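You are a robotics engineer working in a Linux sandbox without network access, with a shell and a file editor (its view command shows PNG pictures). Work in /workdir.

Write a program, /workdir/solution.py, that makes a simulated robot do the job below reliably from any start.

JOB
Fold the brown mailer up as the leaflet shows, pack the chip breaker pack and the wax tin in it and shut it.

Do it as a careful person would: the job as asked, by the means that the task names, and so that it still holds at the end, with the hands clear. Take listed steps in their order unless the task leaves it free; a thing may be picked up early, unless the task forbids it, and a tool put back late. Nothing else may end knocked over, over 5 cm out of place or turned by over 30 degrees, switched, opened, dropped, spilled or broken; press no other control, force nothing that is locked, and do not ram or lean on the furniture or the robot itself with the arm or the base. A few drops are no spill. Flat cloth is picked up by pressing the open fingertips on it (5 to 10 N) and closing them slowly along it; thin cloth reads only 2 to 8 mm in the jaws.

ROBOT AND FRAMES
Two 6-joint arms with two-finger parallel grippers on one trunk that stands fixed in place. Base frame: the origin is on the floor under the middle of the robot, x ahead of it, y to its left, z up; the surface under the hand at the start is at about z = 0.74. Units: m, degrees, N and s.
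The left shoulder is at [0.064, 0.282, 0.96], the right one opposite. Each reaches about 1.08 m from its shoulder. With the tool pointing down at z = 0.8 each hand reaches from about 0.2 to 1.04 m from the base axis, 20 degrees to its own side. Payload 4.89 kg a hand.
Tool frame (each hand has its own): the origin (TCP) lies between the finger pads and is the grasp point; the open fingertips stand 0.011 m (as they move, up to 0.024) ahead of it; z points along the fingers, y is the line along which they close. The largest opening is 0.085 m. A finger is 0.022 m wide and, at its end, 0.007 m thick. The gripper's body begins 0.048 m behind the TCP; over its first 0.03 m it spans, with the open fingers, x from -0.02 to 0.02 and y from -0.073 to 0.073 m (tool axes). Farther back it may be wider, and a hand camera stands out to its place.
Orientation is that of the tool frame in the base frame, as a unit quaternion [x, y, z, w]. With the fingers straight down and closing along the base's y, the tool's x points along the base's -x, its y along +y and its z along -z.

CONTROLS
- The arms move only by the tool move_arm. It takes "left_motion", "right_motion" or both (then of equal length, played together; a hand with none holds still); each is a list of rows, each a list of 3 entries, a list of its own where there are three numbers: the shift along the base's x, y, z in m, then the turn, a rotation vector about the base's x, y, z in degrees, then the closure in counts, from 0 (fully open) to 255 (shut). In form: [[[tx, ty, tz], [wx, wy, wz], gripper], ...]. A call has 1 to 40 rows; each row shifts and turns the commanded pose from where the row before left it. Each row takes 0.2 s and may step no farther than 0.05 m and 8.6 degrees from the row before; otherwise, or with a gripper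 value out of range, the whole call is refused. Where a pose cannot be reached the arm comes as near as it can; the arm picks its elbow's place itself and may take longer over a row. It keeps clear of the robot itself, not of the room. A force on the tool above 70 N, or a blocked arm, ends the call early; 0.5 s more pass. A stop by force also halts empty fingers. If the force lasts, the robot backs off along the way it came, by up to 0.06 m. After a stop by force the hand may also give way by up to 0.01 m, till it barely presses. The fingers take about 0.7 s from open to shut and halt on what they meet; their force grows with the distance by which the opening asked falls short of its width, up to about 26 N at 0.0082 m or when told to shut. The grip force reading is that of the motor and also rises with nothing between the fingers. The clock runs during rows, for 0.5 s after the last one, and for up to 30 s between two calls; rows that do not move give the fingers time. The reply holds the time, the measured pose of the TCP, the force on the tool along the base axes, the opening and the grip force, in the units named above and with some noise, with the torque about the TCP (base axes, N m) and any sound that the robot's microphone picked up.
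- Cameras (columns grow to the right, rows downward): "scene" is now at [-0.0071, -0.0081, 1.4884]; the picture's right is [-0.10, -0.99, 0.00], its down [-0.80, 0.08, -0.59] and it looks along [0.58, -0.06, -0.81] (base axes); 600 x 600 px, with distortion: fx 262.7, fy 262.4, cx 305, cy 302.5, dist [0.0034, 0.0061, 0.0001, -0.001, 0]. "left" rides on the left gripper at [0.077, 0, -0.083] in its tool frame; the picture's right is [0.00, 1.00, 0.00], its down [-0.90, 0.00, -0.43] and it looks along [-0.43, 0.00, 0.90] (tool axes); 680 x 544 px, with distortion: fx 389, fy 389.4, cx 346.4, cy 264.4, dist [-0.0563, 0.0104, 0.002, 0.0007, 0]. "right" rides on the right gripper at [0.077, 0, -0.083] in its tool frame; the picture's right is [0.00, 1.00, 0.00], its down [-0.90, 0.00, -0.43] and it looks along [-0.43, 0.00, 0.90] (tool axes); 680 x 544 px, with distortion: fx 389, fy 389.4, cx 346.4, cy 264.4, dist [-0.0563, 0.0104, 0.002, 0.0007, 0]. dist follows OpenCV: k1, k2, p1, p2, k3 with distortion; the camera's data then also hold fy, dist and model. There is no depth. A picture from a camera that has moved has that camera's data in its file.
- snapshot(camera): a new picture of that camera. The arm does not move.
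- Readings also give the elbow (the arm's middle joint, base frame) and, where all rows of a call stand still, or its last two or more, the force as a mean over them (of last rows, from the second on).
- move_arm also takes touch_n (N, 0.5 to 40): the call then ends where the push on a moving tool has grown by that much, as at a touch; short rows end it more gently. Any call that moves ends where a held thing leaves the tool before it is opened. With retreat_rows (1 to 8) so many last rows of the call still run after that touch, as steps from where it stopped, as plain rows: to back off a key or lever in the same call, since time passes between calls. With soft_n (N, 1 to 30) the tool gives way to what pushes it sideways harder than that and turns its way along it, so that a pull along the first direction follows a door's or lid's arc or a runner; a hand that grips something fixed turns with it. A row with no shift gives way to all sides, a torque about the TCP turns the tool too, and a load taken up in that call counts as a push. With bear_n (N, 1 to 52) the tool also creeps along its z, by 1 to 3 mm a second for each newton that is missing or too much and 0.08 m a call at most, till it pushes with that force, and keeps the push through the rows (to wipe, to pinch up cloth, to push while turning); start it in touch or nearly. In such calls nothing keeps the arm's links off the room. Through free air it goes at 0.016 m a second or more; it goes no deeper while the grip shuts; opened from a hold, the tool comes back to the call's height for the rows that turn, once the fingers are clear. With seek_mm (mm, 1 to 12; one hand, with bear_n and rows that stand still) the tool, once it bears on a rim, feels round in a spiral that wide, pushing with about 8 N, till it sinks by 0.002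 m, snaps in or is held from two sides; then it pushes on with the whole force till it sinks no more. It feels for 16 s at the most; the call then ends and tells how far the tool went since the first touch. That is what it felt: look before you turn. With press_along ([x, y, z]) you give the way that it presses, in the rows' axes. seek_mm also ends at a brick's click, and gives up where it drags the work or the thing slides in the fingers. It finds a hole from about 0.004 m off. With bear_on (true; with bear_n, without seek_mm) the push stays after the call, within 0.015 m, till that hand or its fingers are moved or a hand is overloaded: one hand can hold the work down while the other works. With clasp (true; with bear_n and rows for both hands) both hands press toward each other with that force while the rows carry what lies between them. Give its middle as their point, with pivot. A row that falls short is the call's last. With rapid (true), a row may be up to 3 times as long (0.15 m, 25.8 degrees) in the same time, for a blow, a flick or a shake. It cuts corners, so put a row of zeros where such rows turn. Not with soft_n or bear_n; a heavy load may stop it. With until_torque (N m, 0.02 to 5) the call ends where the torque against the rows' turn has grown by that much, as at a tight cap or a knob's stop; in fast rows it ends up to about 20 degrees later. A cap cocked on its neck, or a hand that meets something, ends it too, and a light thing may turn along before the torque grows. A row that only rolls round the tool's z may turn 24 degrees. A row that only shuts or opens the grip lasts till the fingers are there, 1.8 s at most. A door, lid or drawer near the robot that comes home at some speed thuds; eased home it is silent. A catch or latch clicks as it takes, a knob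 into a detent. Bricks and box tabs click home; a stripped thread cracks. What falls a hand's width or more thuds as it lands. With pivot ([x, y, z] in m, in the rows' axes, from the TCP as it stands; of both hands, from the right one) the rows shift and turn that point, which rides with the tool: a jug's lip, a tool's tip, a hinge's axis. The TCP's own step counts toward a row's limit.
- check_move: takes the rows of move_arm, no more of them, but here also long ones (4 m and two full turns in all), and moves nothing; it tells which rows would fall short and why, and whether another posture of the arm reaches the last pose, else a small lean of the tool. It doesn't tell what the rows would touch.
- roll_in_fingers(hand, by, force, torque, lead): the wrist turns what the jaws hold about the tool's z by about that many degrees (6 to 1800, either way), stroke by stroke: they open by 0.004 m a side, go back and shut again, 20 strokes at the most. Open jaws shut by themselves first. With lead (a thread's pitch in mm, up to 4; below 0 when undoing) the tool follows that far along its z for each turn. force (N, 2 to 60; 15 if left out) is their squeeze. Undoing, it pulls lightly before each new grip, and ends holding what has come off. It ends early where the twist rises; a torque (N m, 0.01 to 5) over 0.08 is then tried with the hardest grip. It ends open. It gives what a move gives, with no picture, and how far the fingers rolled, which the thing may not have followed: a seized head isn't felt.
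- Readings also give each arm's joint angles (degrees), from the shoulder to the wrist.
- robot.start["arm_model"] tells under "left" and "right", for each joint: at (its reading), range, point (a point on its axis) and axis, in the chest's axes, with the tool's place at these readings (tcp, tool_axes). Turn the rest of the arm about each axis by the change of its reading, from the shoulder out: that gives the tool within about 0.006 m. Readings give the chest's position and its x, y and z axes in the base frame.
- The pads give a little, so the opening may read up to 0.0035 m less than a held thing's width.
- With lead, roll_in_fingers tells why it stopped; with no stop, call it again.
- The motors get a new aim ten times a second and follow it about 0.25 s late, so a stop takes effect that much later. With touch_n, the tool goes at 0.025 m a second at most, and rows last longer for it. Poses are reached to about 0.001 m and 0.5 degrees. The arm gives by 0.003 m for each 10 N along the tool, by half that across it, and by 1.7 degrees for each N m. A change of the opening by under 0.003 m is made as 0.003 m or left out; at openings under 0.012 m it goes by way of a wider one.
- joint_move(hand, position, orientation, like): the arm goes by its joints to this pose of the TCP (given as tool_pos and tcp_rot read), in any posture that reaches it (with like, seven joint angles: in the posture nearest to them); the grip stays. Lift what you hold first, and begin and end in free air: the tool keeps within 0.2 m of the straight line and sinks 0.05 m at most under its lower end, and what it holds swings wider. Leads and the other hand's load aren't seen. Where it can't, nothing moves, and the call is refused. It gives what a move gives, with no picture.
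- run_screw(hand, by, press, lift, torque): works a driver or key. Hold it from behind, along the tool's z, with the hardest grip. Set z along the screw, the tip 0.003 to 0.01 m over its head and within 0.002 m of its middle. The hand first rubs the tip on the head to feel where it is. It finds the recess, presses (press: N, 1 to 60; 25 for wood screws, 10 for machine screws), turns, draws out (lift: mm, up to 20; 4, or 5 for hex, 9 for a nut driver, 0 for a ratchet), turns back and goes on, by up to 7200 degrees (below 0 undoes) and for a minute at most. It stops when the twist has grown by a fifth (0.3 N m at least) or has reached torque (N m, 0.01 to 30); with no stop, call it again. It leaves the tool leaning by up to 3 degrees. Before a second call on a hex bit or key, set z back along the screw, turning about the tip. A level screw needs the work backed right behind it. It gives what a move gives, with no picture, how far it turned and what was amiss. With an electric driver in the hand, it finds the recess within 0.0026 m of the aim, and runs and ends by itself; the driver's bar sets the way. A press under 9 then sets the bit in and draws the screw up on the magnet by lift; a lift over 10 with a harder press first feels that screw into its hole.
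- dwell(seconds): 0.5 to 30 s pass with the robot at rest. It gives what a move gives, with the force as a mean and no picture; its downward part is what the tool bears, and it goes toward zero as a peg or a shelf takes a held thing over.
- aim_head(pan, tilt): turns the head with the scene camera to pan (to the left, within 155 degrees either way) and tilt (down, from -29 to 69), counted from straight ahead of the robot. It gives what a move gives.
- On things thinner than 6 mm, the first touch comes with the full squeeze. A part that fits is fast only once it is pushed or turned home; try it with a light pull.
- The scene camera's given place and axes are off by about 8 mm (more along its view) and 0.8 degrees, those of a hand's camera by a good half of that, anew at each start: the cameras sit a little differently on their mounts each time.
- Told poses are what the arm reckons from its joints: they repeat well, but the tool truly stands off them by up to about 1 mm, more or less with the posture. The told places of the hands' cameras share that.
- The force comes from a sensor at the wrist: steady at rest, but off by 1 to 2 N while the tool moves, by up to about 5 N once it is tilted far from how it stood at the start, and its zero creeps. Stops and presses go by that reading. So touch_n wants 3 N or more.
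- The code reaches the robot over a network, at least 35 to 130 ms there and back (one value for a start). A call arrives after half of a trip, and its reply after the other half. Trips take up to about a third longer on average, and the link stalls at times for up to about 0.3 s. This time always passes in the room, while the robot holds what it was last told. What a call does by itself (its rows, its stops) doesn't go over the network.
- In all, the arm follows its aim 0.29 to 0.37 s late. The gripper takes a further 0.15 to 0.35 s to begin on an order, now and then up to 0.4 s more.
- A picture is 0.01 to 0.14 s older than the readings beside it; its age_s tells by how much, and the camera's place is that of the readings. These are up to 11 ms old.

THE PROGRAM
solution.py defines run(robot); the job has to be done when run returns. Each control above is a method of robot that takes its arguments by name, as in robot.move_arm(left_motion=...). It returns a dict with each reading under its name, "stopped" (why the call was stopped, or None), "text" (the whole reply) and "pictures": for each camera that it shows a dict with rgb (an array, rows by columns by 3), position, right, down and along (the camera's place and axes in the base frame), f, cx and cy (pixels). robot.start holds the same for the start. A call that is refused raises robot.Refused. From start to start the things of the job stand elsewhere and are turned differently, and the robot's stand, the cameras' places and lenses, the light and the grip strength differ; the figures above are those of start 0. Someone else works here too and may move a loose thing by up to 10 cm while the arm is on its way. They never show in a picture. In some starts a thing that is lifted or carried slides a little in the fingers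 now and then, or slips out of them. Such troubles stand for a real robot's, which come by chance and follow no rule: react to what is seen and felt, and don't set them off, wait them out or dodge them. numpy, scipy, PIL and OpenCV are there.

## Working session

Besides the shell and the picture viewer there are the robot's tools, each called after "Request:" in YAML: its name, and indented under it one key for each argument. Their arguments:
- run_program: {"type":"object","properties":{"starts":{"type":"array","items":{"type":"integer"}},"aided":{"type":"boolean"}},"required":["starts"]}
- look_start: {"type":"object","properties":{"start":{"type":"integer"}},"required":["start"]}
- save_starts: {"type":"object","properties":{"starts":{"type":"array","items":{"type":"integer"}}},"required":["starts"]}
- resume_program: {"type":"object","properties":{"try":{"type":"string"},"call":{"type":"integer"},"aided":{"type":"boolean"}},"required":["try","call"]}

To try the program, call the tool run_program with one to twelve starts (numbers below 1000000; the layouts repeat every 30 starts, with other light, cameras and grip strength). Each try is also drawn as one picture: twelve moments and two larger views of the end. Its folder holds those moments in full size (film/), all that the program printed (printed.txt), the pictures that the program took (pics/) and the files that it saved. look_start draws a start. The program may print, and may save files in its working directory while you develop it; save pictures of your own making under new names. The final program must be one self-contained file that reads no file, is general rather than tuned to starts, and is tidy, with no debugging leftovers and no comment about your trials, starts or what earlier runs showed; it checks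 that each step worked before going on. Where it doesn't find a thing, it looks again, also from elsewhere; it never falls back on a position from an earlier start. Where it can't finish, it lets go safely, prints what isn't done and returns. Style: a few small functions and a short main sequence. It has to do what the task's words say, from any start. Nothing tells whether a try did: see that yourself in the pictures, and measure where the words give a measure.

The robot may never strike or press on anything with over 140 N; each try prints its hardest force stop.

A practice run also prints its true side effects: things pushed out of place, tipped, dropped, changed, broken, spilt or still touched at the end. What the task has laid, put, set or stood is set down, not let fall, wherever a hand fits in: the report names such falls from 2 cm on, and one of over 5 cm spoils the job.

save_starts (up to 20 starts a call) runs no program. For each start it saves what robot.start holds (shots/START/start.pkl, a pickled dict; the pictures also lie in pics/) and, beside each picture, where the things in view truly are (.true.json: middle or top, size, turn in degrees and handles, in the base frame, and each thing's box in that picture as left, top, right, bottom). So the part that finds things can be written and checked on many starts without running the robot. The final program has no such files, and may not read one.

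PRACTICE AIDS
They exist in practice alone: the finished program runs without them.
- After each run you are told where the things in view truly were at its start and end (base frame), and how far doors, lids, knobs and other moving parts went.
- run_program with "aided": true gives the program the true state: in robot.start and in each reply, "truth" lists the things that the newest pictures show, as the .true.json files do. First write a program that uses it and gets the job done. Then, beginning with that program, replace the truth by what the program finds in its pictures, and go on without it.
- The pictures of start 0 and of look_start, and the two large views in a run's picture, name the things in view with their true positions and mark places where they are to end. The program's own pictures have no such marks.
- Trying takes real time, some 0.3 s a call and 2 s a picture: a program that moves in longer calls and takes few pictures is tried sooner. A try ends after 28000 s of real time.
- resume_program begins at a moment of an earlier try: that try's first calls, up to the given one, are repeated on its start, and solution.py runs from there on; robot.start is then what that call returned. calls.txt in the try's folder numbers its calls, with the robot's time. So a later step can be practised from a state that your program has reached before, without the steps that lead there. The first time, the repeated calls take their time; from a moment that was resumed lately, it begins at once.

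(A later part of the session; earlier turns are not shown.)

```bash
cd /workdir; cat src/b_vis.py
```

```text
# ---------------------------------------------------------------- the things, as hinged convex prisms

def both_halves(outline):
    return outline + [(-u, v) for u, v in reversed(outline)]


def mailer_panels():
    """For each panel of the flat blank: its parent, a point on its crease, the crease's axis, its outlines."""
    panels = {
        "floor": (None, (0, 0), (0, 0), [both_halves([(98.3, -54), (98.3, 54)])]),
        "front wall": ("floor", (0, -54), (-1, 0), [both_halves([(95, -54), (95, -112.5)])]),
        "back wall": ("floor", (0, 54), (1, 0), [both_halves([(95, 54), (95, 113)])]),
        "lid": ("back wall", (0, 113), (1, 0), [both_halves([(87, 113), (87, 217.6)])]),
        "tuck": ("lid", (0, 217.6), (1, 0), [both_halves([(82, 217.6), (82, 255), (77, 265), (67, 270)])]),
    }
    ear = [(95, 56), (142, 56), (145, 59), (145, 95), (120, 109), (95, 110.5)]
    wing = [(87, 115), (100, 118), (112, 126), (125, 141), (136.5, 158), (136.5, 193), (87, 211)]
    inner = [(164.1, -51), (220.5, -48), (220.5, 48), (164.1, 51)]
    tab = [(218, 18), (223, 18), (223, 38), (218, 38)]
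    for side, name in NAME.items():
        for part, parent, crease, outlines in (
                ("front ear", "front wall", 95, [[(u, -v) for u, v in ear]]),
                ("back ear", "back wall", 95, [ear]),
                ("wing", "lid", 87, [wing]),
                ("outer wall", "floor", 98.3, [[(98.3, -54), (157.4, -55), (157.4, 55), (98.3, 54)]]),
                ("wall top", name + " outer wall", 157.4, [[(157.4, -51), (164.1, -51), (164.1, 51), (157.4, 51)]]),
                ("inner wall", name + " wall top", 164.1, [inner, tab, [(u, -v) for u, v in tab]])):
            panels[f"{name} {part}"] = (parent, (crease * side, 0), (0, -side),
                                        [[(u * side, v) for u, v in outline] for outline in outlines])
    return panels


class Thing:
    """A model of a thing. `state` holds its place (x, y, z, yaw) and the angle of each crease."""

    def __init__(self, name, panels, height, colour):
        self.name, self.height, self.colour = name, height, colour
        self.state = {"x": 0.0, "y": 0.0, "z": TABLE, "yaw": 0.0}
        self.panels, self.prisms = {}, []
        for panel, (parent, point, axis, outlines) in panels.items():
            flat = vec(*[(u, v, z) for outline in outlines for z in (0, height) for u, v in outline])
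            self.panels[panel] = (parent, vec(*point, height / 2), np.radians(vec(*axis, 0)), flat)
            for outline in outlines:
                first = self.prisms[-1][-1] + 1 if self.prisms else 0
                self.prisms.append(np.arange(first, first + 2 * len(outline)))
            if parent:
                self.state[panel] = 0.0

    def frame(self):
        return vec(self.state["x"], self.state["y"], self.state["z"]), turn(UP, self.state["yaw"])

    def corners(self, **changes):
        """All corners in the base frame, with these changes to the state."""
        state = {**self.state, **changes}
        placed = {None: (cv2.Rodrigues(UP * np.radians(state["yaw"]))[0], vec(state["x"], state["y"], state["z"]))}
        points = []
        for panel, (parent, point, axis, flat) in self.panels.items():
            rot, shift = placed[parent]
            folded = rot @ cv2.Rodrigues(axis * state.get(panel, 0))[0]
            placed[panel] = folded, shift + (rot - folded) @ point
            points.append(flat @ folded.T + placed[panel][1])
        return np.vstack(points)


def solid(name, outline, height, colour):
    return Thing(name, {"body": (None, (0, 0), (0, 0), [outline])}, height, colour)


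def ramp(value, low, high):
    return np.clip((value - low) / (high - low), 0, 1)


def warmth(rgb):
    return (rgb[..., 0] - rgb[..., 2]) / (rgb[..., 0] + rgb[..., 2] + 0.15)


def brown(rgb):
    return ramp(warmth(rgb), 0.04, 0.17)


def navy(rgb):
    """Dark blue, and the white print on it."""
    plain = cv2.morphologyEx(rgb, cv2.MORPH_OPEN, np.ones((5, 5)))
    blue = ramp(-warmth(plain), 0.08, 0.18) * ramp(-plain[..., 2], -1.8, -1.5)
    return cv2.morphologyEx(blue, cv2.MORPH_CLOSE, np.ones((9, 9)))


def green_rimmed(rgb):
    """A green rim and the pale label next to it."""
    rim = ramp((rgb[..., 1] - np.maximum(rgb[..., 0], rgb[..., 2])) / (rgb[..., 1] + 0.3), 0.025, 0.08)
    label = ramp(rgb[..., 1], 1.2, 1.5) * ramp(-warmth(rgb), -0.18, -0.13) * cv2.dilate(rim, np.ones((31, 31)))
    return cv2.morphologyEx(np.maximum(rim, label), cv2.MORPH_CLOSE, np.ones((7, 7)))


# ---------------------------------------------------------------- pictures

class View:
    """A picture, undistorted and scaled so that the grey of the table round `spot` is about (1, 1, 1)."""

    def __init__(self, picture, mount, arms, spot):
        self.mount = mount
        self.place = 1000 * vec(*picture["position"])
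        self.axes = vec(picture["right"], picture["down"], picture["along"])
        self.focal, self.centre = vec(picture["f"], picture["fy"]), vec(picture["cx"], picture["cy"])
        lens = vec((self.focal[0], 0, self.centre[0]), (0, self.focal[1], self.centre[1]), (0, 0, 1))
        rgb = cv2.undistort(np.float32(picture["rgb"]), lens, vec(*picture["dist"]))
        rgb = cv2.GaussianBlur(rgb, (0, 0), 0.8)
        self.size = rgb.shape[:2]
        in_front = [hull for hull in arms if ((hull - self.place) @ self.axes[2]).min() > 3]
        self.open = np.uint8((rgb.sum(2) > 0) & (paint(self.size, map(self.project, in_front)) == 0))
        self.open = cv2.erode(self.open, np.ones((5, 5)), borderValue=0)
        around = self.from_above(rgb * self.open[..., None], spot[:2] - 200, (81, 81), 5, TABLE).reshape(-1, 3)
        grey = around[(around.min(1) > 15) & (np.abs(warmth(around)) < 0.12)]
        if len(grey) < 100:
            grey = rgb[self.open > 0]
        self.rgb = rgb / np.float32(np.median(grey, axis=0))
        self.maps = {}

    def share(self, thing):
        """For each pixel, how much it has the colour of the thing (0 to 1)."""
        if thing.name not in self.maps:
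            self.maps[thing.name] = np.float32(thing.colour(self.rgb))
        return self.maps[thing.name]

    def project(self, points, nudge=0):
        """Pixels of points in the base frame. The mount's error is a shift and a turn in the camera's axes."""
        mount = self.mount + nudge
        seen = (points - self.place) @ self.axes.T @ cv2.Rodrigues(np.radians(mount[3:]))[0] + mount[:3]
        return seen[..., :2] / np.maximum(seen[..., 2:], 3) * self.focal + self.centre

    def from_above(self, image, low, shape, cell, height):
        """The image on a level grid: columns run along x and rows along y, from the corner `low`."""
        rows, columns = np.indices(shape)
        points = np.dstack([low[0] + cell * columns, low[1] + cell * rows, np.full(shape, height)])
        return sample(image, self.project(points))


def sample(image, pixels):
    return cv2.remap(image, np.float32(pixels), None, cv2.INTER_LINEAR)


def paint(size, point_sets):
    """A mask of the convex hulls of these sets of pixels."""
    mask = np.zeros(size, np.uint8)
    for points in point_sets:
        cv2.fillConvexPoly(mask, cv2.convexHull(np.int32(np.clip(points, -8000, 8000) * 8)), 1, shift=3)
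    return mask


def arm_hulls(pose, elbow, shoulder):
    """Convex hulls round the fingers, linkage, body and camera of a hand, and round its arm."""
    end, half = finger_length(pose.width), pose.width / 2
    parts = (((-14, 14, half + 16, end + 2), (-14, 14, half + 17, end - 45)),
             ((-20, 20, half + 28, end - 36), (-20, 20, 76, -80)),
             ((-58, 42, 76, -75), (-62, 62, 62, -330)),
             ((38, 102, 20, -80), (38, 102, 20, -128)))
    hand = [pose.point + pose.rot.apply([(x, y * sign, z) for *xs, y, z in part for x in xs for sign in NAME])
            for part in parts]
    cube = vec(*itertools.product((-1, 1), repeat=3))
    return hand + [shoulder + cube * (110, 170, 90), elbow + cube * 90,
                   pose.point + pose.rot.apply((0, 0, -290) + cube * (150, 150, 90))]


# ---------------------------------------------------------------- finding things in pictures

def search(thing, view, centre, reach, yaws):
    """Put the thing where its outline matches its colour best, within `reach` of `centre`; gives the match."""
    cell, level = 4.0, thing.state["z"] + thing.height
    outlines = []
    for yaw in yaws:
        rays = thing.corners(x=centre[0], y=centre[1], yaw=yaw) - view.place
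        outlines.append((view.place[:2] + rays[:, :2] * (level - view.place[2]) / rays[:, 2:] - centre) / cell)
    half = int(np.abs(outlines).max()) + 6
    edge = half + int(reach / cell)
    share = view.from_above(view.share(thing) * view.open, centre - edge * cell, (2 * edge + 1,) * 2, cell, level)
    found = []
    for yaw, outline in zip(yaws, outlines):
        inside = paint((2 * half + 1,) * 2, [outline[prism] + half for prism in thing.prisms])
        rim = cv2.dilate(inside, np.ones((9, 9))) - inside
        match = cv2.matchTemplate(share, np.float32(inside / inside.sum() - rim / rim.sum()), cv2.TM_CCORR)
        _, best, _, where = cv2.minMaxLoc(match)
        found.append((best, yaw, *(centre + (vec(*where) + half - edge) * cell)))
    best, thing.state["yaw"], thing.state["x"], thing.state["y"] = max(found)
    return best


def overlap(thing, views, **changes):
    """How well the thing's outline covers its colour and nothing else, in pixels."""
    corners, total = thing.corners(**changes), 0
    for view in views:
        pixels = view.project(corners)
        mask = paint(view.size, [pixels[prism] for prism in thing.prisms]) & view.open
        total += (2 * cv2.mean(view.share(thing), mask)[0] - 1) * cv2.countNonZero(mask)
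    return total


def scan(thing, views, ranges):
    """Try all combinations of these crease angles, and keep the best if it beats the present ones clearly."""
    tries = [dict(zip(ranges, angles)) for angles in itertools.product(*ranges.values())]
    scores = [overlap(thing, views, **changes) for changes in tries]
    if max(scores) > overlap(thing, views) + 100:
        thing.state.update(tries[int(np.argmax(scores))])


def outline_points(thing, view, pixels):
    """Points on the visible outline: weights of the corners that give them, and their outward normals."""
    weights, normals, unit = [], [], np.eye(len(pixels))
    for prism in thing.prisms:
        hull = prism[cv2.convexHull(np.float32(pixels[prism]), returnPoints=False)[:, 0]]
        for a, b in zip(hull, np.roll(hull, -1)):
            along = pixels[b] - pixels[a]
            length = np.hypot(*along)
            if 3 < length < 2000:
                count = int(length / 6) + 1
                part = (np.arange(count)[:, None] + 0.5) / count
                weights.append(unit[a] * (1 - part) + unit[b] * part)
                normals += [vec(along[1], -along[0]) / length] * count
    weights, normals = np.vstack(weights), np.array(normals)
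    beside = (weights @ pixels)[:, None] + normals[:, None] * vec(2, 5)[:, None]
    free = np.float32(view.open & ~paint(view.size, [pixels[prism] for prism in thing.prisms]))
    seen = sample(free, beside).min(1) > 0.5
    return weights[seen], normals[seen]


def edge_offsets(thing, view, points, normals, reach):
    """How far along its normal from each point the thing's colour ends; NaN where no such edge is near."""
    offsets = np.arange(-reach - 4, reach + 5)
    lines = points[:, None] + normals[:, None] * offsets[:, None]
    drop = cv2.filter2D(sample(view.share(thing), lines), -1, vec((1, 2, 2, 0, -2, -2, -1)) / 5)
    drop *= cv2.erode(sample(view.open, lines), np.ones((1, 7)))
    best = (drop - 0.3 * np.abs(offsets) / reach)[:, 4:-4].argmax(1) + 4
    before, top, after = (drop[np.arange(len(best)), best + k] for k in (-1, 0, 1))
    exact = offsets[best] + np.clip((after - before) / (2 * np.maximum(2 * top - before - after, 1e-3)), -1, 1)
    return np.where(top > 0.4, exact, np.nan)


def fit(thing, views, play, mounts=(), reaches=(24, 16, 10, 6, 4, 3, 3)):
    """Fit the outline to the pictures; gives the share of it that then lies on an edge.

    `play` tells how far each entry of the state is likely to be off. `mounts` lists (mount, play) of the
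    cameras whose mounting errors are to be fitted, too.
    """
    spread = np.concatenate([list(play.values())] + [spread for _, spread in mounts])
    moved, agreeing = np.zeros(len(spread)), 0
    for reach in reaches:
        corners = thing.corners()
        varied = [thing.corners(**{key: thing.state[key] + 0.1}) for key in play]
        slopes, errors = [], []
        for view in views:
            pixels = view.project(corners)
            weights, normals = outline_points(thing, view, pixels)
            if not len(weights):
                continue
            changed = [view.project(points) for points in varied]
            changed += [view.project(corners, 0.1 * nudge * (mount is view.mount))
                        for mount, _ in mounts for nudge in np.eye(6)]
            slopes.append(np.array([(weights @ (other - pixels) * normals).sum(1) for other in changed]).T / 0.1)
            errors.append(edge_offsets(thing, view, weights @ pixels, normals, reach))
        if not errors:
            return 0
        slopes, errors = np.vstack(slopes), np.concatenate(errors)
        agreeing = np.mean(np.abs(errors) < 2)
        slopes, errors = slopes[~np.isnan(errors)], errors[~np.isnan(errors)]
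        change = np.zeros(len(spread))
        for _ in range(4):
            trust = 1 / (1 + ((errors - slopes @ change) / (reach / 4)) ** 2) / (reach / 2) ** 2
            change = np.linalg.solve(slopes.T * trust @ slopes + np.diag(spread ** -2.0),
                                     slopes.T * trust @ errors - moved / spread ** 2)
        moved += change
        for key, by in zip(play, change):
            thing.state[key] += by
        for (mount, _), by in zip(mounts, change[len(play):].reshape(-1, 6)):
            mount += by
    return agreeing


def best_place(mailer, view, shoulders):
    """The shift and turn that leave the flat blank with most room round it and well within reach."""
    cell, (origin, rot) = 4.0, mailer.frame()
    low = origin[:2] - 560
    top = view.from_above(view.rgb, low, (281, 281), cell, TABLE)
    shade = np.log(cv2.GaussianBlur(top, (0, 0), 0.8) + 0.1)
    slope = np.hypot(cv2.Sobel(shade, -1, 1, 0), cv2.Sobel(shade, -1, 0, 1)).max(2) / 8
    corners = (mailer.corners()[:, :2] - low) / cell
    blank = cv2.dilate(paint(slope.shape, [corners[prism] for prism in mailer.prisms]), np.ones((7, 7)))
    _, areas = cv2.connectedComponents(np.uint8(slope < 0.03) & ~blank, connectivity=4)
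    beside = rot.apply([(u * side, v, 0) for side in NAME for u, v in ((170, 80), (165, 130), (160, 190), (115, 240))])
    columns, rows = np.int32((origin + beside)[:, :2] - low).T // int(cell)
    table = np.isin(areas, [area for area in areas[rows, columns] if area and (areas == area).sum() > 400])
    free = cv2.morphologyEx(np.uint8(table) | blank, cv2.MORPH_CLOSE, np.ones((3, 3)))
    room = cv2.distanceTransform(free, cv2.DIST_L2, 5) * cell

    # Points of the blank and of the fingers' places, the room wanted at each, and what it costs to lack it.
    front = both_halves([(60, -112), (120, -109), (145, -95), (221, -48), (245, 0)]) + [(32, -135)]
    back = both_halves([(221, 48), (185, 50), (145, 95), (136, 158), (136, 193), (82, 230), (77, 265), (25, 270)])
    spots = vec(*[(*spot, 14, 2) for spot in front], *[(*spot, 20, 8) for spot in back], (112, 225, 70, 3))
    moves = vec(*itertools.product(range(-120, 121, 10), range(-120, 121, 10), range(-45, 46, 3)))

    def placed(points, part=1.0):
        yaw = np.radians(mailer.state["yaw"] + part * moves[:, 2:])
        plane = (points[:, 0] + 1j * points[:, 1]) * np.exp(1j * yaw)
        return np.dstack([plane.real, plane.imag]) + (origin[:2] + part * moves[:, :2])[:, None]

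    def cramped(points, part):
        return (1 - ramp(sample(room, (placed(points, part) - low) / cell) / points[:, 2], 0, 1)) ** 2 @ points[:, 3]

    cost = cramped(spots, 1) + sum(cramped(spots[len(front):-1] * (1, 1, 0.5, 1), part) for part in (1 / 3, 2 / 3))
    for side, shoulder in shoulders.items():
        wrist = placed(vec((300 * side, 0), (380 * side, 0)))
        cost += (np.maximum(0, 340 - np.linalg.norm(wrist - shoulder[:2], axis=2).min(1)) / 45) ** 2
    cost += (((mailer.state["yaw"] + moves[:, 2] + 270) % 360 - 180) / 40) ** 2
    cost += ((moves / (200, 200, 90)) ** 2).sum(1) + 0.4 * moves.any(1)
    return moves[cost.argmin()]
```

```bash
cd /workdir; cat src/c_mot.py; cat dev/mk2.sh
```

```text
# ---------------------------------------------------------------- moving the hands

class Hands:
    """Drives both hands along poses given in the frame of `box`, and keeps their readings."""

    def __init__(self, robot, box):
        self.robot, self.box, self.reply = robot, box, robot.start
        self.aim = {side: self.read(side) for side in NAME}
        self.tare = {side: np.zeros(3) for side in NAME}
        self.heard = ""

    def read(self, side):
        """The measured pose in the base frame."""
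        name = NAME[side]
        return Pose(1000 * vec(*self.reply[name + "_tool_pos"]), Rotation.from_quat(self.reply[name + "_tcp_rot"]),
                    1000 * self.reply[name + "_opening"])

    def to_base(self, pose):
        origin, rot = self.box.frame()
        return Pose(origin + rot.apply(pose.point), rot * pose.rot, pose.width)

    def to_box(self, pose):
        origin, rot = self.box.frame()
        return Pose(rot.inv().apply(pose.point - origin), rot.inv() * pose.rot, pose.width)

    def aimed(self, side):
        return self.to_box(self.aim[side])

    def measured(self, side):
        return self.to_box(self.read(side))

    def force(self, side):
        return self.box.frame()[1].inv().apply(self.reply[NAME[side] + "_wrist_force"] - self.tare[side])

    def settle(self, side):
        """Take the present pose as the commanded one."""
        self.aim[side] = self.read(side).opened(self.aim[side].width)

    def zero(self, side):
        """In free air: take the present force reading as no force."""
        self.tare[side] = vec(*self.reply[NAME[side] + "_wrist_force"])
        self.settle(side)

    def wait(self, seconds):
        self.reply = self.robot.dwell(seconds=seconds)

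    def move(self, side, *poses, step=45, touch=None):
        return self.move_both({side: poses}, step, touch)

    def move_both(self, paths, step=45, touch=None):
        """Follow the paths in rows of at most `step`; True if a touch of `touch` newtons ended them."""
        paths = {side: [self.to_base(pose) for pose in path] for side, path in paths.items()}
        rows = split(self.aim, paths, step)
        while rows:
            bearing = {side: self.force(side)[2] for side in NAME if side not in paths}
            stop = self.send(rows[:40], touch)
            if not stop:
                rows = rows[40:]
                continue
            for side in paths:
                self.settle(side)
            self.press_again(bearing)
            if "held thing" in stop:
                row = re.search(r"row (\d+)", stop)
                rows = rows[int(row.group(1)) if row else 1:] or rows[-1:]
                rows = split(self.aim, {side: [row[side] for row in rows] for side in paths}, 45)
            elif touch and "touch" in stop:
                return True
            else:
                raise Trouble(stop)
        return False

    def send(self, rows, touch=None):
        order = {"touch_n": touch} if touch else {}
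        for side in rows[0]:
            poses = [self.aim[side]] + [row[side] for row in rows]
            order[NAME[side] + "_motion"] = [
                [((b.point - a.point) / 1000).tolist(), (b.rot * a.rot.inv()).as_rotvec(degrees=True).tolist(),
                 int(round(np.clip(255 - 3 * b.width, 0, 255)))] for a, b in zip(poses, poses[1:])]
        self.reply = self.robot.move_arm(**order)
        self.aim.update(rows[-1])
        self.heard += " ".join(re.findall(r"heard:.*", self.reply["text"]))
        return self.reply["stopped"]

    def press_again(self, bearing):
        """A stop also slackens the hand that holds the work down; restore its push."""
        for side, force in bearing.items():
            if force > 3 and self.force(side)[2] < force / 2:
                goal = self.aim[side]
                self.settle(side)
                self.send(split(self.aim, {side: [goal]}, 4))

    def push(self, side, normal, force, first, stiffness=3.0, slack=1.0, most=20):
        """Go against `normal`, by `first` and then by feel, till the tool bears with `force`; True if it does."""
        axis = self.aimed(side).rot.apply(UP)
        way = -(normal + axis * (axis @ normal))
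        way /= -way @ normal
        by = gone = first
        while gone <= most:
            self.move(side, self.aimed(side).shift(way * by), step=4)
            missing = force - self.force(side) @ normal
            if missing < slack:
                return True
            by = np.clip(missing / stiffness, 0.5, max(2.5, force / 6))
            gone += by
        return False


def split(aim, paths, step):
    """Rows of poses from `aim` through the paths, each within the limits of one row."""
    rows, last = [], {side: aim[side] for side in paths}
    for k in range(max(map(len, paths.values()))):
        goal = {side: path[min(k, len(path) - 1)] for side, path in paths.items()}
        shifts = {side: goal[side].point - last[side].point for side in paths}
        turns = {side: (goal[side].rot * last[side].rot.inv()).as_rotvec(degrees=True) for side in paths}
        count = int(max(max(np.linalg.norm(shifts[side]) / step, np.linalg.norm(turns[side]) / 8.4)
                        for side in paths) - 1e-6) + 1
        rows += [{side: Pose(last[side].point + part * shifts[side], turn(turns[side], part) * last[side].rot,
                             goal[side].width) for side in paths} for part in np.arange(1, count + 1) / count]
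        last = goal
    return rows

#!/bin/bash
cd /workdir; cat "$@" > solution.py; python3 -m py_compile solution.py && echo ok
```

```bash
cd /workdir; cat dev/p2.py; cat dev/s2.py; cat dev/r.py
```

```text
UP=A([0,0,1.])
def rot(axis,a): return Rot.from_rotvec(A(axis,float)*a,degrees=True)
def ear_pose(s,f,a,wall,r,R):
    upv=A([0,f*cos(wall),sin(wall)]); inw=A([0,-f*sin(wall),cos(wall)]); U=A([s,0,0])
    d=U*cos(a)+inw*sin(a); n=U*sin(a)-inw*cos(a)
    return against(A([95*s,54*f,1.5])+26*upv+r*d+1.5*n,n,R)
def fe(s,a): return ear_pose(s,-1,a,75,38,tool(-90,15,-5,s))
def be(s,a): return ear_pose(s,1,a,75,np.interp(a,[0,40,80],[43,45,38]),tool(-90,np.interp(a,[30,100],[52,15]),np.interp(a,[0,60],[0,-12]),s))
def side_point(s,outer,roll,r):
    d=lambda a:A([s*cos(a),0,sin(a)])
    n=d(outer+roll-90)
    return A([98.3*s,0,1.5])+59.1*d(outer)+6.7*d(outer+np.interp(roll,[0,55,112,180],[0,10,12,78]))+r*d(outer+roll)+1.5*n,n
def side_push(s,roll): 
    c,n=side_point(s,90,roll,44); return against(c,n,tool(0,np.interp(roll,[15,60],[0,15]),0,s))
def straddle(s,c,w,lean):
    "inner fingertip's inner edge at c"
    R=tool(-90,lean,0,s); return tip(A(c)+w/2*A([s*cos(lean),0,-sin(lean)]),R,w)
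def scoop(s,u,z,w,lean):
    "outer fingertip's inner edge at (u,z)"
    R=tool(-90,lean,0,s); return tip(A((u*s,0,z))-w/2*A([s*cos(lean),0,-sin(lean)]),R,w)
def roll_pose(s,roll):
    c,n=side_point(s,90,roll,np.interp(roll,[90,140,180],[38,35,24])); z=np.interp(roll,[60,112,150,180],[50,42,38,37])
    du,dz=100.3-c[0]*s,c[2]-z
    return scoop(s,100.3,z,np.hypot(du,dz),np.degrees(np.arctan2(dz,du)))
def hold_base(s): return against((14*s,-8,3),UP,tool(0,22,0,s))
def front_face(a):
    n=A([0,-sin(a),-cos(a)])
    return against(A([32,-54-48*cos(a),1.5+48*sin(a)])+1.5*n,n,tool(-90,np.interp(a,[90,137],[0,15])))
def top(a):
    l=np.interp(a,[47,90],[0,11]); r=np.interp(a,[70,100],[157,142])
    c=A([20,54+59*cos(a)+r*cos(a+l),1.5+59*sin(a)+r*sin(a+l)-np.interp(a,[70,100],[14,0])]); t=max(90,a+14); n=A((0,sin(t),-cos(t)))
    return against(c+1.5*n,n,tool(-90,10))
def roll_pose(s,roll):
    top=np.interp(roll,[60,145,180],[34,98,80]); c=flap_point(s,90,top,roll-top,45); z=min(c[2],np.interp(roll,[60,112],[50,42]))
    du,dz=100.3-c[0]*s,c[2]-z
    return scoop(s,100.3,z,np.hypot(du,dz),np.degrees(np.arctan2(dz,du)))
def hold_tin(s): return tip((0,-5,36),tool(0,25,-16,s))
def hold_top(s): return tip((97*s,-5,63),tool(-90,35,0,s))
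def wing_pose(s,a):
    d=A([s*cos(a),-sin(a),0]); n=A([s*sin(a),cos(a),0])
    R=tool(-90,np.interp(a,[0,90,160],[30,22,10]),np.interp(a,[0,90,160],[12,-12,-25]),s)
    return against(A([87*s,54-np.interp(a,[0,20,150],[0,7,-7]),105])+40*d+1.5*n,n,R)
def tuck_point(lid,tuck,r):
    d=lambda a:A([0,-cos(a),sin(a)])
    return A([0,54,60.5])+104.6*d(lid)+r*d(lid-tuck)+1.5*d(lid-tuck+90)
def tuck_edge(t): return tip(tuck_point(88,t,52.4)-UP*np.interp(t,[0,40,85],[2.5,3,1]),tool(-90))
def tuck_face(lid,t):
    R=tool(-90,0,-np.interp(t-lid,[45,83],[0,15])); return tip(tuck_point(lid,t,41)+R.apply([11,0,0]),R)
def tuck_edge(t): return tip(tuck_point(np.interp(t,[0,30],[93,89]),t,52.4)+(0,3,0)-UP*np.interp(t,[0,40,85],[3,3,1]),tool(-90))
def tuck_face(lid,t):
    R=tool(-90,0,-np.interp(t-lid,[45,83],[0,15])); return tip(tuck_point(lid,t,38)+R.apply([11,0,0]),R)
def lid_point(lid,a): return A([0,54,60.5])+(104.6-a)*A([0,-cos(lid),sin(lid)])+1.5*A([0,sin(lid),cos(lid)])
def on_lid(lid,a,phi,w):
    "back fingertip's inner edge on the lid, a from its free edge"
    return tip(lid_point(lid,a)-w/2*A([0,cos(phi),sin(phi)]),tool(0,0,-phi),w)
def wedge(lid,t,r,a):
    B=tuck_point(lid,t,r); d=lid_point(lid,a)-B
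    return on_lid(lid,a,np.degrees(np.arctan2(d[2],d[1])),np.linalg.norm(d))
class Stop(Exception): pass
def ang(b,name):
    for t in b.last['truth']:
        if t['name']=='brown mailer '+name: return t['now']
def need(b,name,lo):
    a=ang(b,name)
    if a is not None and a<lo: raise Stop(f'{name} {a}')
def seat(b,s,pt,n,R,N):
    n=A(n,float); e=tip(A((*pt,0))+11*n,R)
    mv(b,s,[sh(e,8*n+25*UP),sh(e,8*n+4*UP)]); zero(b,s)
    lean_on(b,s,UP,4,5.5,tag='table')
    mv(b,s,sh(cur(b,s),UP*(F(b,s)[2]/3.3+0.3)))
    lean_on(b,s,n,N,8+N/4,k=2.5,tol=0.7,tag='seat')
    return cur(b,s),meas(b,s)[0]-e[0]
def pry(b,s,pt,n,m,R,rad,N,over,sp,top):
    m=A(m,float); p,d=seat(b,s,pt,n,R,N)
    def at(a):
        r=rad-over-sp*min(a/24,1); return sh(p,m*(r*cos(a)-rad+over)+UP*r*sin(a))
    mv(b,s,[at(a) for a in np.linspace(0,top,16)[1:]],tag='pry')
    f=F(b,s)@(m*cos(top)+UP*sin(top)); print('   radial',round(f,1))
    if f<1.5: raise Stop('pry')
    dwell(b,3)
    mv(b,s,[sh(at(top*.8),m*3),sh(at(top*.55),m*12),sh(p,m*12+UP*top*rad/250),sh(p,m*12+3*UP)],step=0.008,tag='back')
    return d
def front_wall(b):
    locate(b)
    H=against((15,25,3),UP,tool(-90,-30,15)); R=tool(-90)
    mv(b,-1,sh(H,(0,0,60)),tip((32,-131,60),R)); press(b,-1,H)
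    d=pry(b,1,(32,-112.5),(0,-1,0),(0,-1,0),R,58.5,13,4,0,42)
    edge=lambda a:tip((32,-54-11+d[1]-58.5*cos(a)-1.5*sin(a)+1,max(2,58.5*sin(a)-10)),R)
    mv(b,1,[edge(a) for a in range(10,91,4)],tag='lift'); need(b,'front wall',80)
    mv(b,1,[sh(front_face(a),(0,d[1]/2,0)) for a in range(97,139,4)],tag='over'); dwell(b,8)
    mv(b,1,[front_face(a) for a in (120,100)]+[tip((32,-95,50),R),tip((60,-95,110),R)],step=0.01,tag='off')
    up(b,-1,20)
def back_crease(b):
    locate(b)
    H=against((25,88,3),UP,tool(-90,-30,10)); R=tool(-90)
    mv(b,-1,sh(H,(0,0,60)),tip((32,-131,60),R)); press(b,-1,H)
    pry(b,1,(32,-112.5),(0,-1,0),(0,-1,0),R,166.5,9,2,0.5,40)
    up(b,-1,50)
def back_wall(b):
    locate(b)
    H=against((35,0,3),UP,tool(-90,-35,-10)); n=A([.34,.94,0]); R=tool(-110)
    def edge(a):
        Ra=rot((0,1,0),np.interp(a,[25,60],[0,30]))*rot((-.94,.34,0),np.interp(a,[30,70],[12,0]))*R
        return tip(A((102,54+152*cos(a),152*sin(a)+1))+Ra.apply([-11,0,min(20,152*sin(a)-4)]),Ra)
    mv(b,-1,sh(H,(0,0,20)),[tip((130,0,130),R),sh(edge(6),(10,15,110))]); press(b,-1,H); locate(b)
    mv(b,1,[sh(edge(6),(4,12,60)),sh(edge(6),(4,12,0))])
    mv(b,1,[edge(a) for a in range(6,46,3)],tag="lift")
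    mv(b,1,[edge(a) for a in range(48,94,3)],tag="lift"); need(b,'back wall',60); dwell(b,3); p=cur(b,1)
    mv(b,1,[sh(p,(5,50,-10)),sh(p,(20,90,-5)),sh(p,(50,110,60))],step=0.01,tag='off')
    up(b,-1,130)
def back_over(b):
    locate(b)
    H=against((-150,-15,3),UP,tool(-90,-42,0))
    mv(b,-1,[sh(H,(0,0,130)),sh(H,(0,0,20))],[sh(top(36),(60,0,60)),sh(top(36),(0,5,40))])
    press(b,-1,H,25)
    mv(b,1,[top(a) for a in range(36,92,3)],tag='90'); need(b,'back wall',70)
    mv(b,1,[top(a) for a in range(92,138,3)],tag='over'); dwell(b,8); b.angles()
    mv(b,1,[top(a) for a in range(130,65,-10)]+[sh(top(70),(0,0,50)),park(1)],tag='off'); need(b,'back wall',70)
    up(b,-1,130)
def hold(b,s):
    H=hold_base(s); mv(b,s,[sh(H,(40*s,0,120)),sh(H,(5*s,0,60))],sh(park(-s),(0,0,-70))); press(b,s,H)
def unhold(b,s):
    H=hold_base(s); mv(b,s,[sh(cur(b,s),(0,0,14)),sh(H,(5*s,0,60)),sh(H,(40*s,0,120))])
SN={1:'right',-1:'left'}
def ears(b,s):
    locate(b)
    mv(b,s,[sh(be(s,-15),(70*s,0,60)),sh(be(s,-15),(40*s,0,0)),be(s,-15)])
    mv(b,s,[be(s,a) for a in range(-8,161,8)],tag='be'); dwell(b,8)
    mv(b,s,[be(s,a) for a in range(150,70,-15)]+[sh(be(s,75),(15*s,-10,0)),sh(be(s,75),(15*s,-30,55))],tag='off'); need(b,SN[s]+' back ear',70)
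    mv(b,s,[sh(fe(s,-15),(0,-18,55)),sh(fe(s,-15),(0,-12,0))])
    mv(b,s,[fe(s,a) for a in range(-8,161,8)],tag='fe'); dwell(b,8)
    mv(b,s,[fe(s,a) for a in range(150,70,-15)]+[sh(fe(s,75),(15*s,0,0)),sh(fe(s,75),(15*s,0,70))],tag='off'); need(b,SN[s]+' front ear',70)
def side_edge(s,outer,top,inner,r=41):
    lean=np.interp(outer,[40,90],[28,15]); R=tool(0,lean,0,s)
    if outer+top+inner>90-lean: return tip(flap_point(s,outer,top,inner,r)+R.apply([11,0,0]),R)
    p=tip(flap_point(s,outer,top,inner,56.4)+R.apply([11,0,56.4-r]),R)
    return sh(p,UP*max(0,1+11*sin(lean)+24*cos(lean)-p[0][2]))
def side_up(b,s):
    locate(b); n=A([s,0,0]); R=tool(0,0,0,s)
    mv(b,s,tip((235*s,0,70),R))
    d=pry(b,s,(220.5*s,0),n,n,R,62,9,2,0.5,56)
    mv(b,s,[sh(side_edge(s,0,0,10),(10*s,0,4)),sh(side_edge(s,0,0,10),(3*s,0,0))])
    K=[(0,0,18),(0,0,24),(1,2,28),(3,4,31),(6,6,34),(10,7,36)]+[(o,8+o/30,35+o/7) for o in range(14,80,4)]
    for k in (K[:7],K[7:13],K[13:]): mv(b,s,[side_edge(s,*q) for q in k],tag='lift')
    need(b,SN[s]+' outer wall',60)
    mv(b,s,[side_edge(s,o,4,30) for o in (75,60,45)]+[sh(crown(s,32,0),(12*s,0,10)),crown(s,32,0)],step=0.012,tag='down')
    mv(b,s,[crown(s,o,o/20) for o in range(38,91,4)],tag='up')
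    for ts in ((12,20),(30,40),(50,62)):
        mv(b,s,[crown(s,90,t) for t in ts],step=0.002,tag=f'crown{ts[-1]}')
    p=cur(b,s)
    for d in (4,8,12,15): mv(b,s,sh(p,(0,0,-d)),step=0.002,tag=f'flat{d}')
    dwell(b,6)
    mv(b,s,[sh(p,(0,0,0)),sh(p,(10*s,0,12)),sh(p,(50*s,0,40)),sh(p,(120*s,0,45))],step=0.015,tag='off')
def guarded(f):
    def g(robot):
        b=Bot(robot)
        try: f(b)
        except Stop as e: print('STOP',e)
    return logged(g)
def ear_top(wall,r=36):
    h=41+(50-r)*14/25
    return 54+h*cos(wall)-r*sin(wall),1.5+h*sin(wall)+r*cos(wall)
def square_pose(s,wall):
    v,z=ear_top(wall)
    return tip((95*s,0,z),tool(0,4,0,s),2*(v-6.5))
def square(b,s):
    "press both ears down so that front and back walls stand upright"
    mv(b,s,[sh(square_pose(s,70),(0,0,60)),sh(square_pose(s,70),(0,0,12))]); zero(b,s)
    mv(b,s,[sh(square_pose(s,70),(0,0,4)),sh(square_pose(s,70),(0,0,-2))],step=0.004,tag='sq0')
    for ws in ((72,74,76,78),(80,82,84),(86,88,88)):
        mv(b,s,[sh(square_pose(s,a),(0,0,-4)) for a in ws],tag=f'sq{ws[-1]}')
def crown(s,outer,top):
    R=tool(0,np.interp(outer+top,[40,90,140],[28,15,0]),0,s); return tip(flap_point(s,outer,top,28,9)+R.apply([11,0,0]),R)
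def flap_point(s,outer,top,inner,r):
    d=lambda a:A([s*cos(a),0,sin(a)]); e=outer+top+inner
    return A([98.3*s,0,1.5])+59.1*d(outer)+6.7*d(outer+top)+r*d(e)+1.5*d(e-90)
def pinch(s,u,z,lean,w): return tip((u*s,0,z),tool(-90,lean,0,s),w)
def side_lock(b,s):
    mv(b,s,[scoop(s,235,75,85,55),scoop(s,215,36,85,55)])
    mv(b,s,[scoop(s,150,35,85,55)]+[scoop(s,100.3+48*cos(a),1.5+48*sin(a),85,55) for a in range(45,91,9)]+[scoop(s,100.3,50,w,55) for w in (76,68,60,60)],step=0.01,tag='scoop')
    mv(b,s,[roll_pose(s,r) for r in (60,70,80,90,100,110,120,130,140,150)]+[pinch(s,91,22,-10,33),pinch(s,92,22,-10,28)],step=0.004,tag='roll')
    mv(b,s,[pinch(s,u,22.5,l,0) for u,l in ((93,-10),(93,-10),(93,-10),(93,-10),(93.5,-8),(93.5,-7),(94,-5),(94,-4),(94.5,-2),(95,0))],tag='squeeze')
    p=cur(b,s); mv(b,s,[sh(p,(0,0,-14))],step=0.002,tag='down'); mv(b,s,sh(p,(0,0,-3)))
    mv(b,s,sh(p,(0,0,-3),36)); mv(b,s,[sh(p,(0,0,55),36)]+[pinch(s,95,75,0,0)]*2); zero(b,s)
    mv(b,s,[pinch(s,95,64,0,0),pinch(s,95,51,0,0)],step=0.004,tag='top'); up(b,s,70)
def thing(b,name):
    for t in b.last['truth']:
        if t['name']==name:
            return b.B.inv().apply(A(t['centre'])-b.o)*1000,t['yaw']-b.B.as_euler('zyx',degrees=True)[0]
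def hold_top(s): return tip((95*s,-5,62),tool(-90,30,0,s))
def put_pack(b):
    b.last=b.snap('scene',False); c,yaw=thing(b,'chip breaker pack'); locate(b); c,yaw=thing(b,'chip breaker pack')
    yaw=(yaw+90)%180-90; R0=tool(0,0,0,-1); R=rz(yaw)*R0; print('pack',c,yaw)
    H=sh(hold_top(1),(0,0,3))
    mv(b,-1,[tip((c[0],c[1],150),R,78),tip((c[0],c[1],40),R,78)],[sh(H,(10,0,60)),sh(H,(0,0,20))]); press(b,1,H,25)
    g=tip((c[0],c[1],8),R,55); mv(b,-1,sh(g,(0,0,0),78),step=0.015); mv(b,-1,sh(g,(0,0,0),0),tag='grip')
    at=lambda u,v,z:sh(tip((u,v,z),R0,55),(0,0,0),0)
    mv(b,-1,[sh(g,(0,0,40),0),sh(g,(min(0,-250-c[0]),0,70),0),at(-250,-35,85),at(0,-35,85),at(0,-20,80)],step=0.03,tag='over'); mv(b,-1,at(0,-2,75),step=0.01,tag='back')
    for z in (50,30,22,18,15,12): mv(b,-1,at(0,-2,z),step=0.01,tag=f'z{z}'); print(thing(b,'chip breaker pack'))
    mv(b,-1,sh(at(0,-2,15),(0,0,0),0)); mv(b,-1,sh(at(0,-2,15),(0,0,0),62),tag='open'); print(thing(b,'chip breaker pack'))
    mv(b,-1,[sh(at(0,-2,75),(0,0,0),62),sh(at(0,-35,100),(0,0,0),62),park(-1)],step=0.02,tag='out'); up(b,1,80)
def put_tin(b):
    b.last=b.snap('scene',False); locate(b); c,_=thing(b,'wax tin'); q,_=thing(b,'chip breaker pack'); print('tin',c,'pack',q)
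    R=tool(-90); g=tip((c[0],c[1],5),R,54)
    mv(b,1,[sh(g,(0,0,140),80),sh(g,(0,0,30),80)]); mv(b,1,sh(g,(0,0,0),80),step=0.015); mv(b,1,sh(g,(0,0,0),0),tag='grip')
    at=lambda u,v,z,w=0:sh(tip((u,v,z),R,54),(0,0,0),w)
    mv(b,1,[sh(g,(0,0,40),0),at(max(230,c[0]),c[1],80),at(230,-25,85),at(0,-25,85),at(q[0],q[1]-2,60),at(q[0],q[1]-2,30)],step=0.03,tag='over')
    mv(b,1,at(q[0],q[1]-2,20),touch_n=4,tag='down'); p=cur(b,1); mv(b,1,sh(p,(0,0,0),70),tag='open')
    mv(b,1,[sh(p,(0,-10,70),70),sh(p,(0,-30,120),70),park(1)])
def press2(b,s,pose,n=25):
    mv(b,s,sh(pose,(0,0,8))); zero(b,s); a=pose[1].apply([0,0,1]); g=0.15*(UP+a*a[2]); g/=g[2]
    d=8
    mv(b,s,[sh(pose,(0,0,0)),sh(pose,-g*n/4)],step=0.004)
    for i in range(4):
        f=F(b,s)[2]
        if f>n-3: break
        mv(b,s,sh(cur(b,s),-g*min(6,(n-f)/3.3)),step=0.004)
    print('   hold',F(b,s),b.where(HN[s]))
def wing(b,s):
    locate(b); H=hold_tin(-s)
    mv(b,-s,[sh(H,(-20*s,-50,130)),sh(H,(0,-8,50))],[sh(wing_pose(s,-20),(70*s,-40,80)),sh(wing_pose(s,-20),(60*s,10,10))]); press2(b,-s,H)
    mv(b,s,[sh(wing_pose(s,0),(10*s,22,0))]+[wing_pose(s,a) for a in range(0,46,9)],tag='w45')
    mv(b,s,[wing_pose(s,a) for a in range(54,100,9)],tag='w99')
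    mv(b,s,[wing_pose(s,a) for a in range(106,163,7)],tag='w162'); dwell(b,8)
    mv(b,s,[wing_pose(s,a) for a in range(150,80,-15)]+[sh(wing_pose(s,85),(20*s,0,0)),sh(wing_pose(s,85),(60*s,-20,60))],tag='off')
    mv(b,-s,[sh(H,(0,0,10)),sh(H,(0,-15,50)),sh(H,(-20*s,-70,130))]); mv(b,1,park(1),park(-1)); b.angles(b.snap('scene',False))
def shut(b):
    locate(b); H=hold_top(-1)
    mv(b,-1,[sh(H,(-30,0,60)),sh(H,(0,0,20))],[sh(tuck_edge(0),(120,-40,30)),sh(tuck_edge(0),(0,0,15))]); press2(b,-1,H,30)
    mv(b,1,sh(tuck_edge(0),(0,0,6))); zero(b,1); mv(b,1,tuck_edge(0),step=0.003,tag='edge')
    for ts in ((5,10,15,20,25,30),(35,40,45,50,55,60,66,72,78,84)): mv(b,1,[tuck_edge(t) for t in ts],tag=f'e{ts[-1]}')
    for ks in (((88,90),(82,92),(75,95)),((68,98),(60,100)),((52,103),(45,106)),((38,110),(32,113)),((29,113),(26,112)),((24,110),(21,108))):
        mv(b,1,[tuck_face(*k) for k in ks],step=0.005,tag=f'f{ks[-1]}')
    p=cur(b,1); mv(b,1,[sh(p,(0,-6,0)),sh(p,(0,-14,2))],step=0.003,tag='let go'); mv(b,1,sh(p,(0,-30,80)),tag='up'); b.snap('right')
def tuck(b):
    locate(b); H=hold_top(-1)
    mv(b,-1,[sh(H,(-30,0,60)),sh(H,(0,0,20))],[sh(tuck_edge(0),(120,-40,30)),sh(tuck_edge(0),(0,0,15))]); press2(b,-1,H,30)
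    mv(b,1,sh(tuck_edge(0),(0,0,6))); zero(b,1); mv(b,1,tuck_edge(0),step=0.003,tag='edge')
    for ts in ((5,10,15,20,25,30),(35,40,45,50,55,60,66,72,78,84)): mv(b,1,[tuck_edge(t) for t in ts],tag=f'e{ts[-1]}')
    mv(b,1,[tuck_face(*k) for k in ((88,90),(82,92),(78,95))],step=0.005,tag='face'); dwell(b,3)
    mv(b,1,[tuck_face(88,70),tuck_face(88,40),tip((0,20,240),tool(-90))],step=0.02,tag='off')
def shut(b):
    mv(b,1,[sh(on_lid(90,15,0,85),(0,12,85)),sh(on_lid(90,15,0,85),(0,12,0))],tag='over')
    mv(b,1,[on_lid(l,15,np.interp(l,[40,60],[-13,0]),85) for l in range(88,39,-4)],tag='lid40')
    for ts in ((35,35,45,55,65),(75,85,95),(103,110,113)):
        mv(b,1,[wedge(40,t,36,np.interp(t,[35,113],[15,42])) for t in ts],step=0.003,tag=f't{ts[-1]}')
    for ls in ((36,32),(29,26,24)): mv(b,1,[wedge(l,113,36,42) for l in ls],step=0.003,tag=f'l{ls[-1]}')
    mv(b,1,[on_lid(24,42,20,w) for w in (55,62,70,70)],tag='open')
    for ls in ((20,16,12),(9,6,4),(2,0),(-1.5,)): mv(b,1,[on_lid(l,np.interp(l,[10,24],[30,42]),np.interp(l,[10,24],[5,20]),70) for l in ls],step=0.003,tag=f'l{ls[-1]}')
    dwell(b,8); p=cur(b,1)
    for z in (5,12,25,70): mv(b,1,sh(p,(0,0,z)),step=0.005 if z<30 else 0.03,tag=f'up{z}')
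@guarded
def run(b):
    b.calls=231; tuck(b); shut(b); b.snap('right'); up(b,-1,80); mv(b,1,park(1),park(-1)); b.snap('scene')
```

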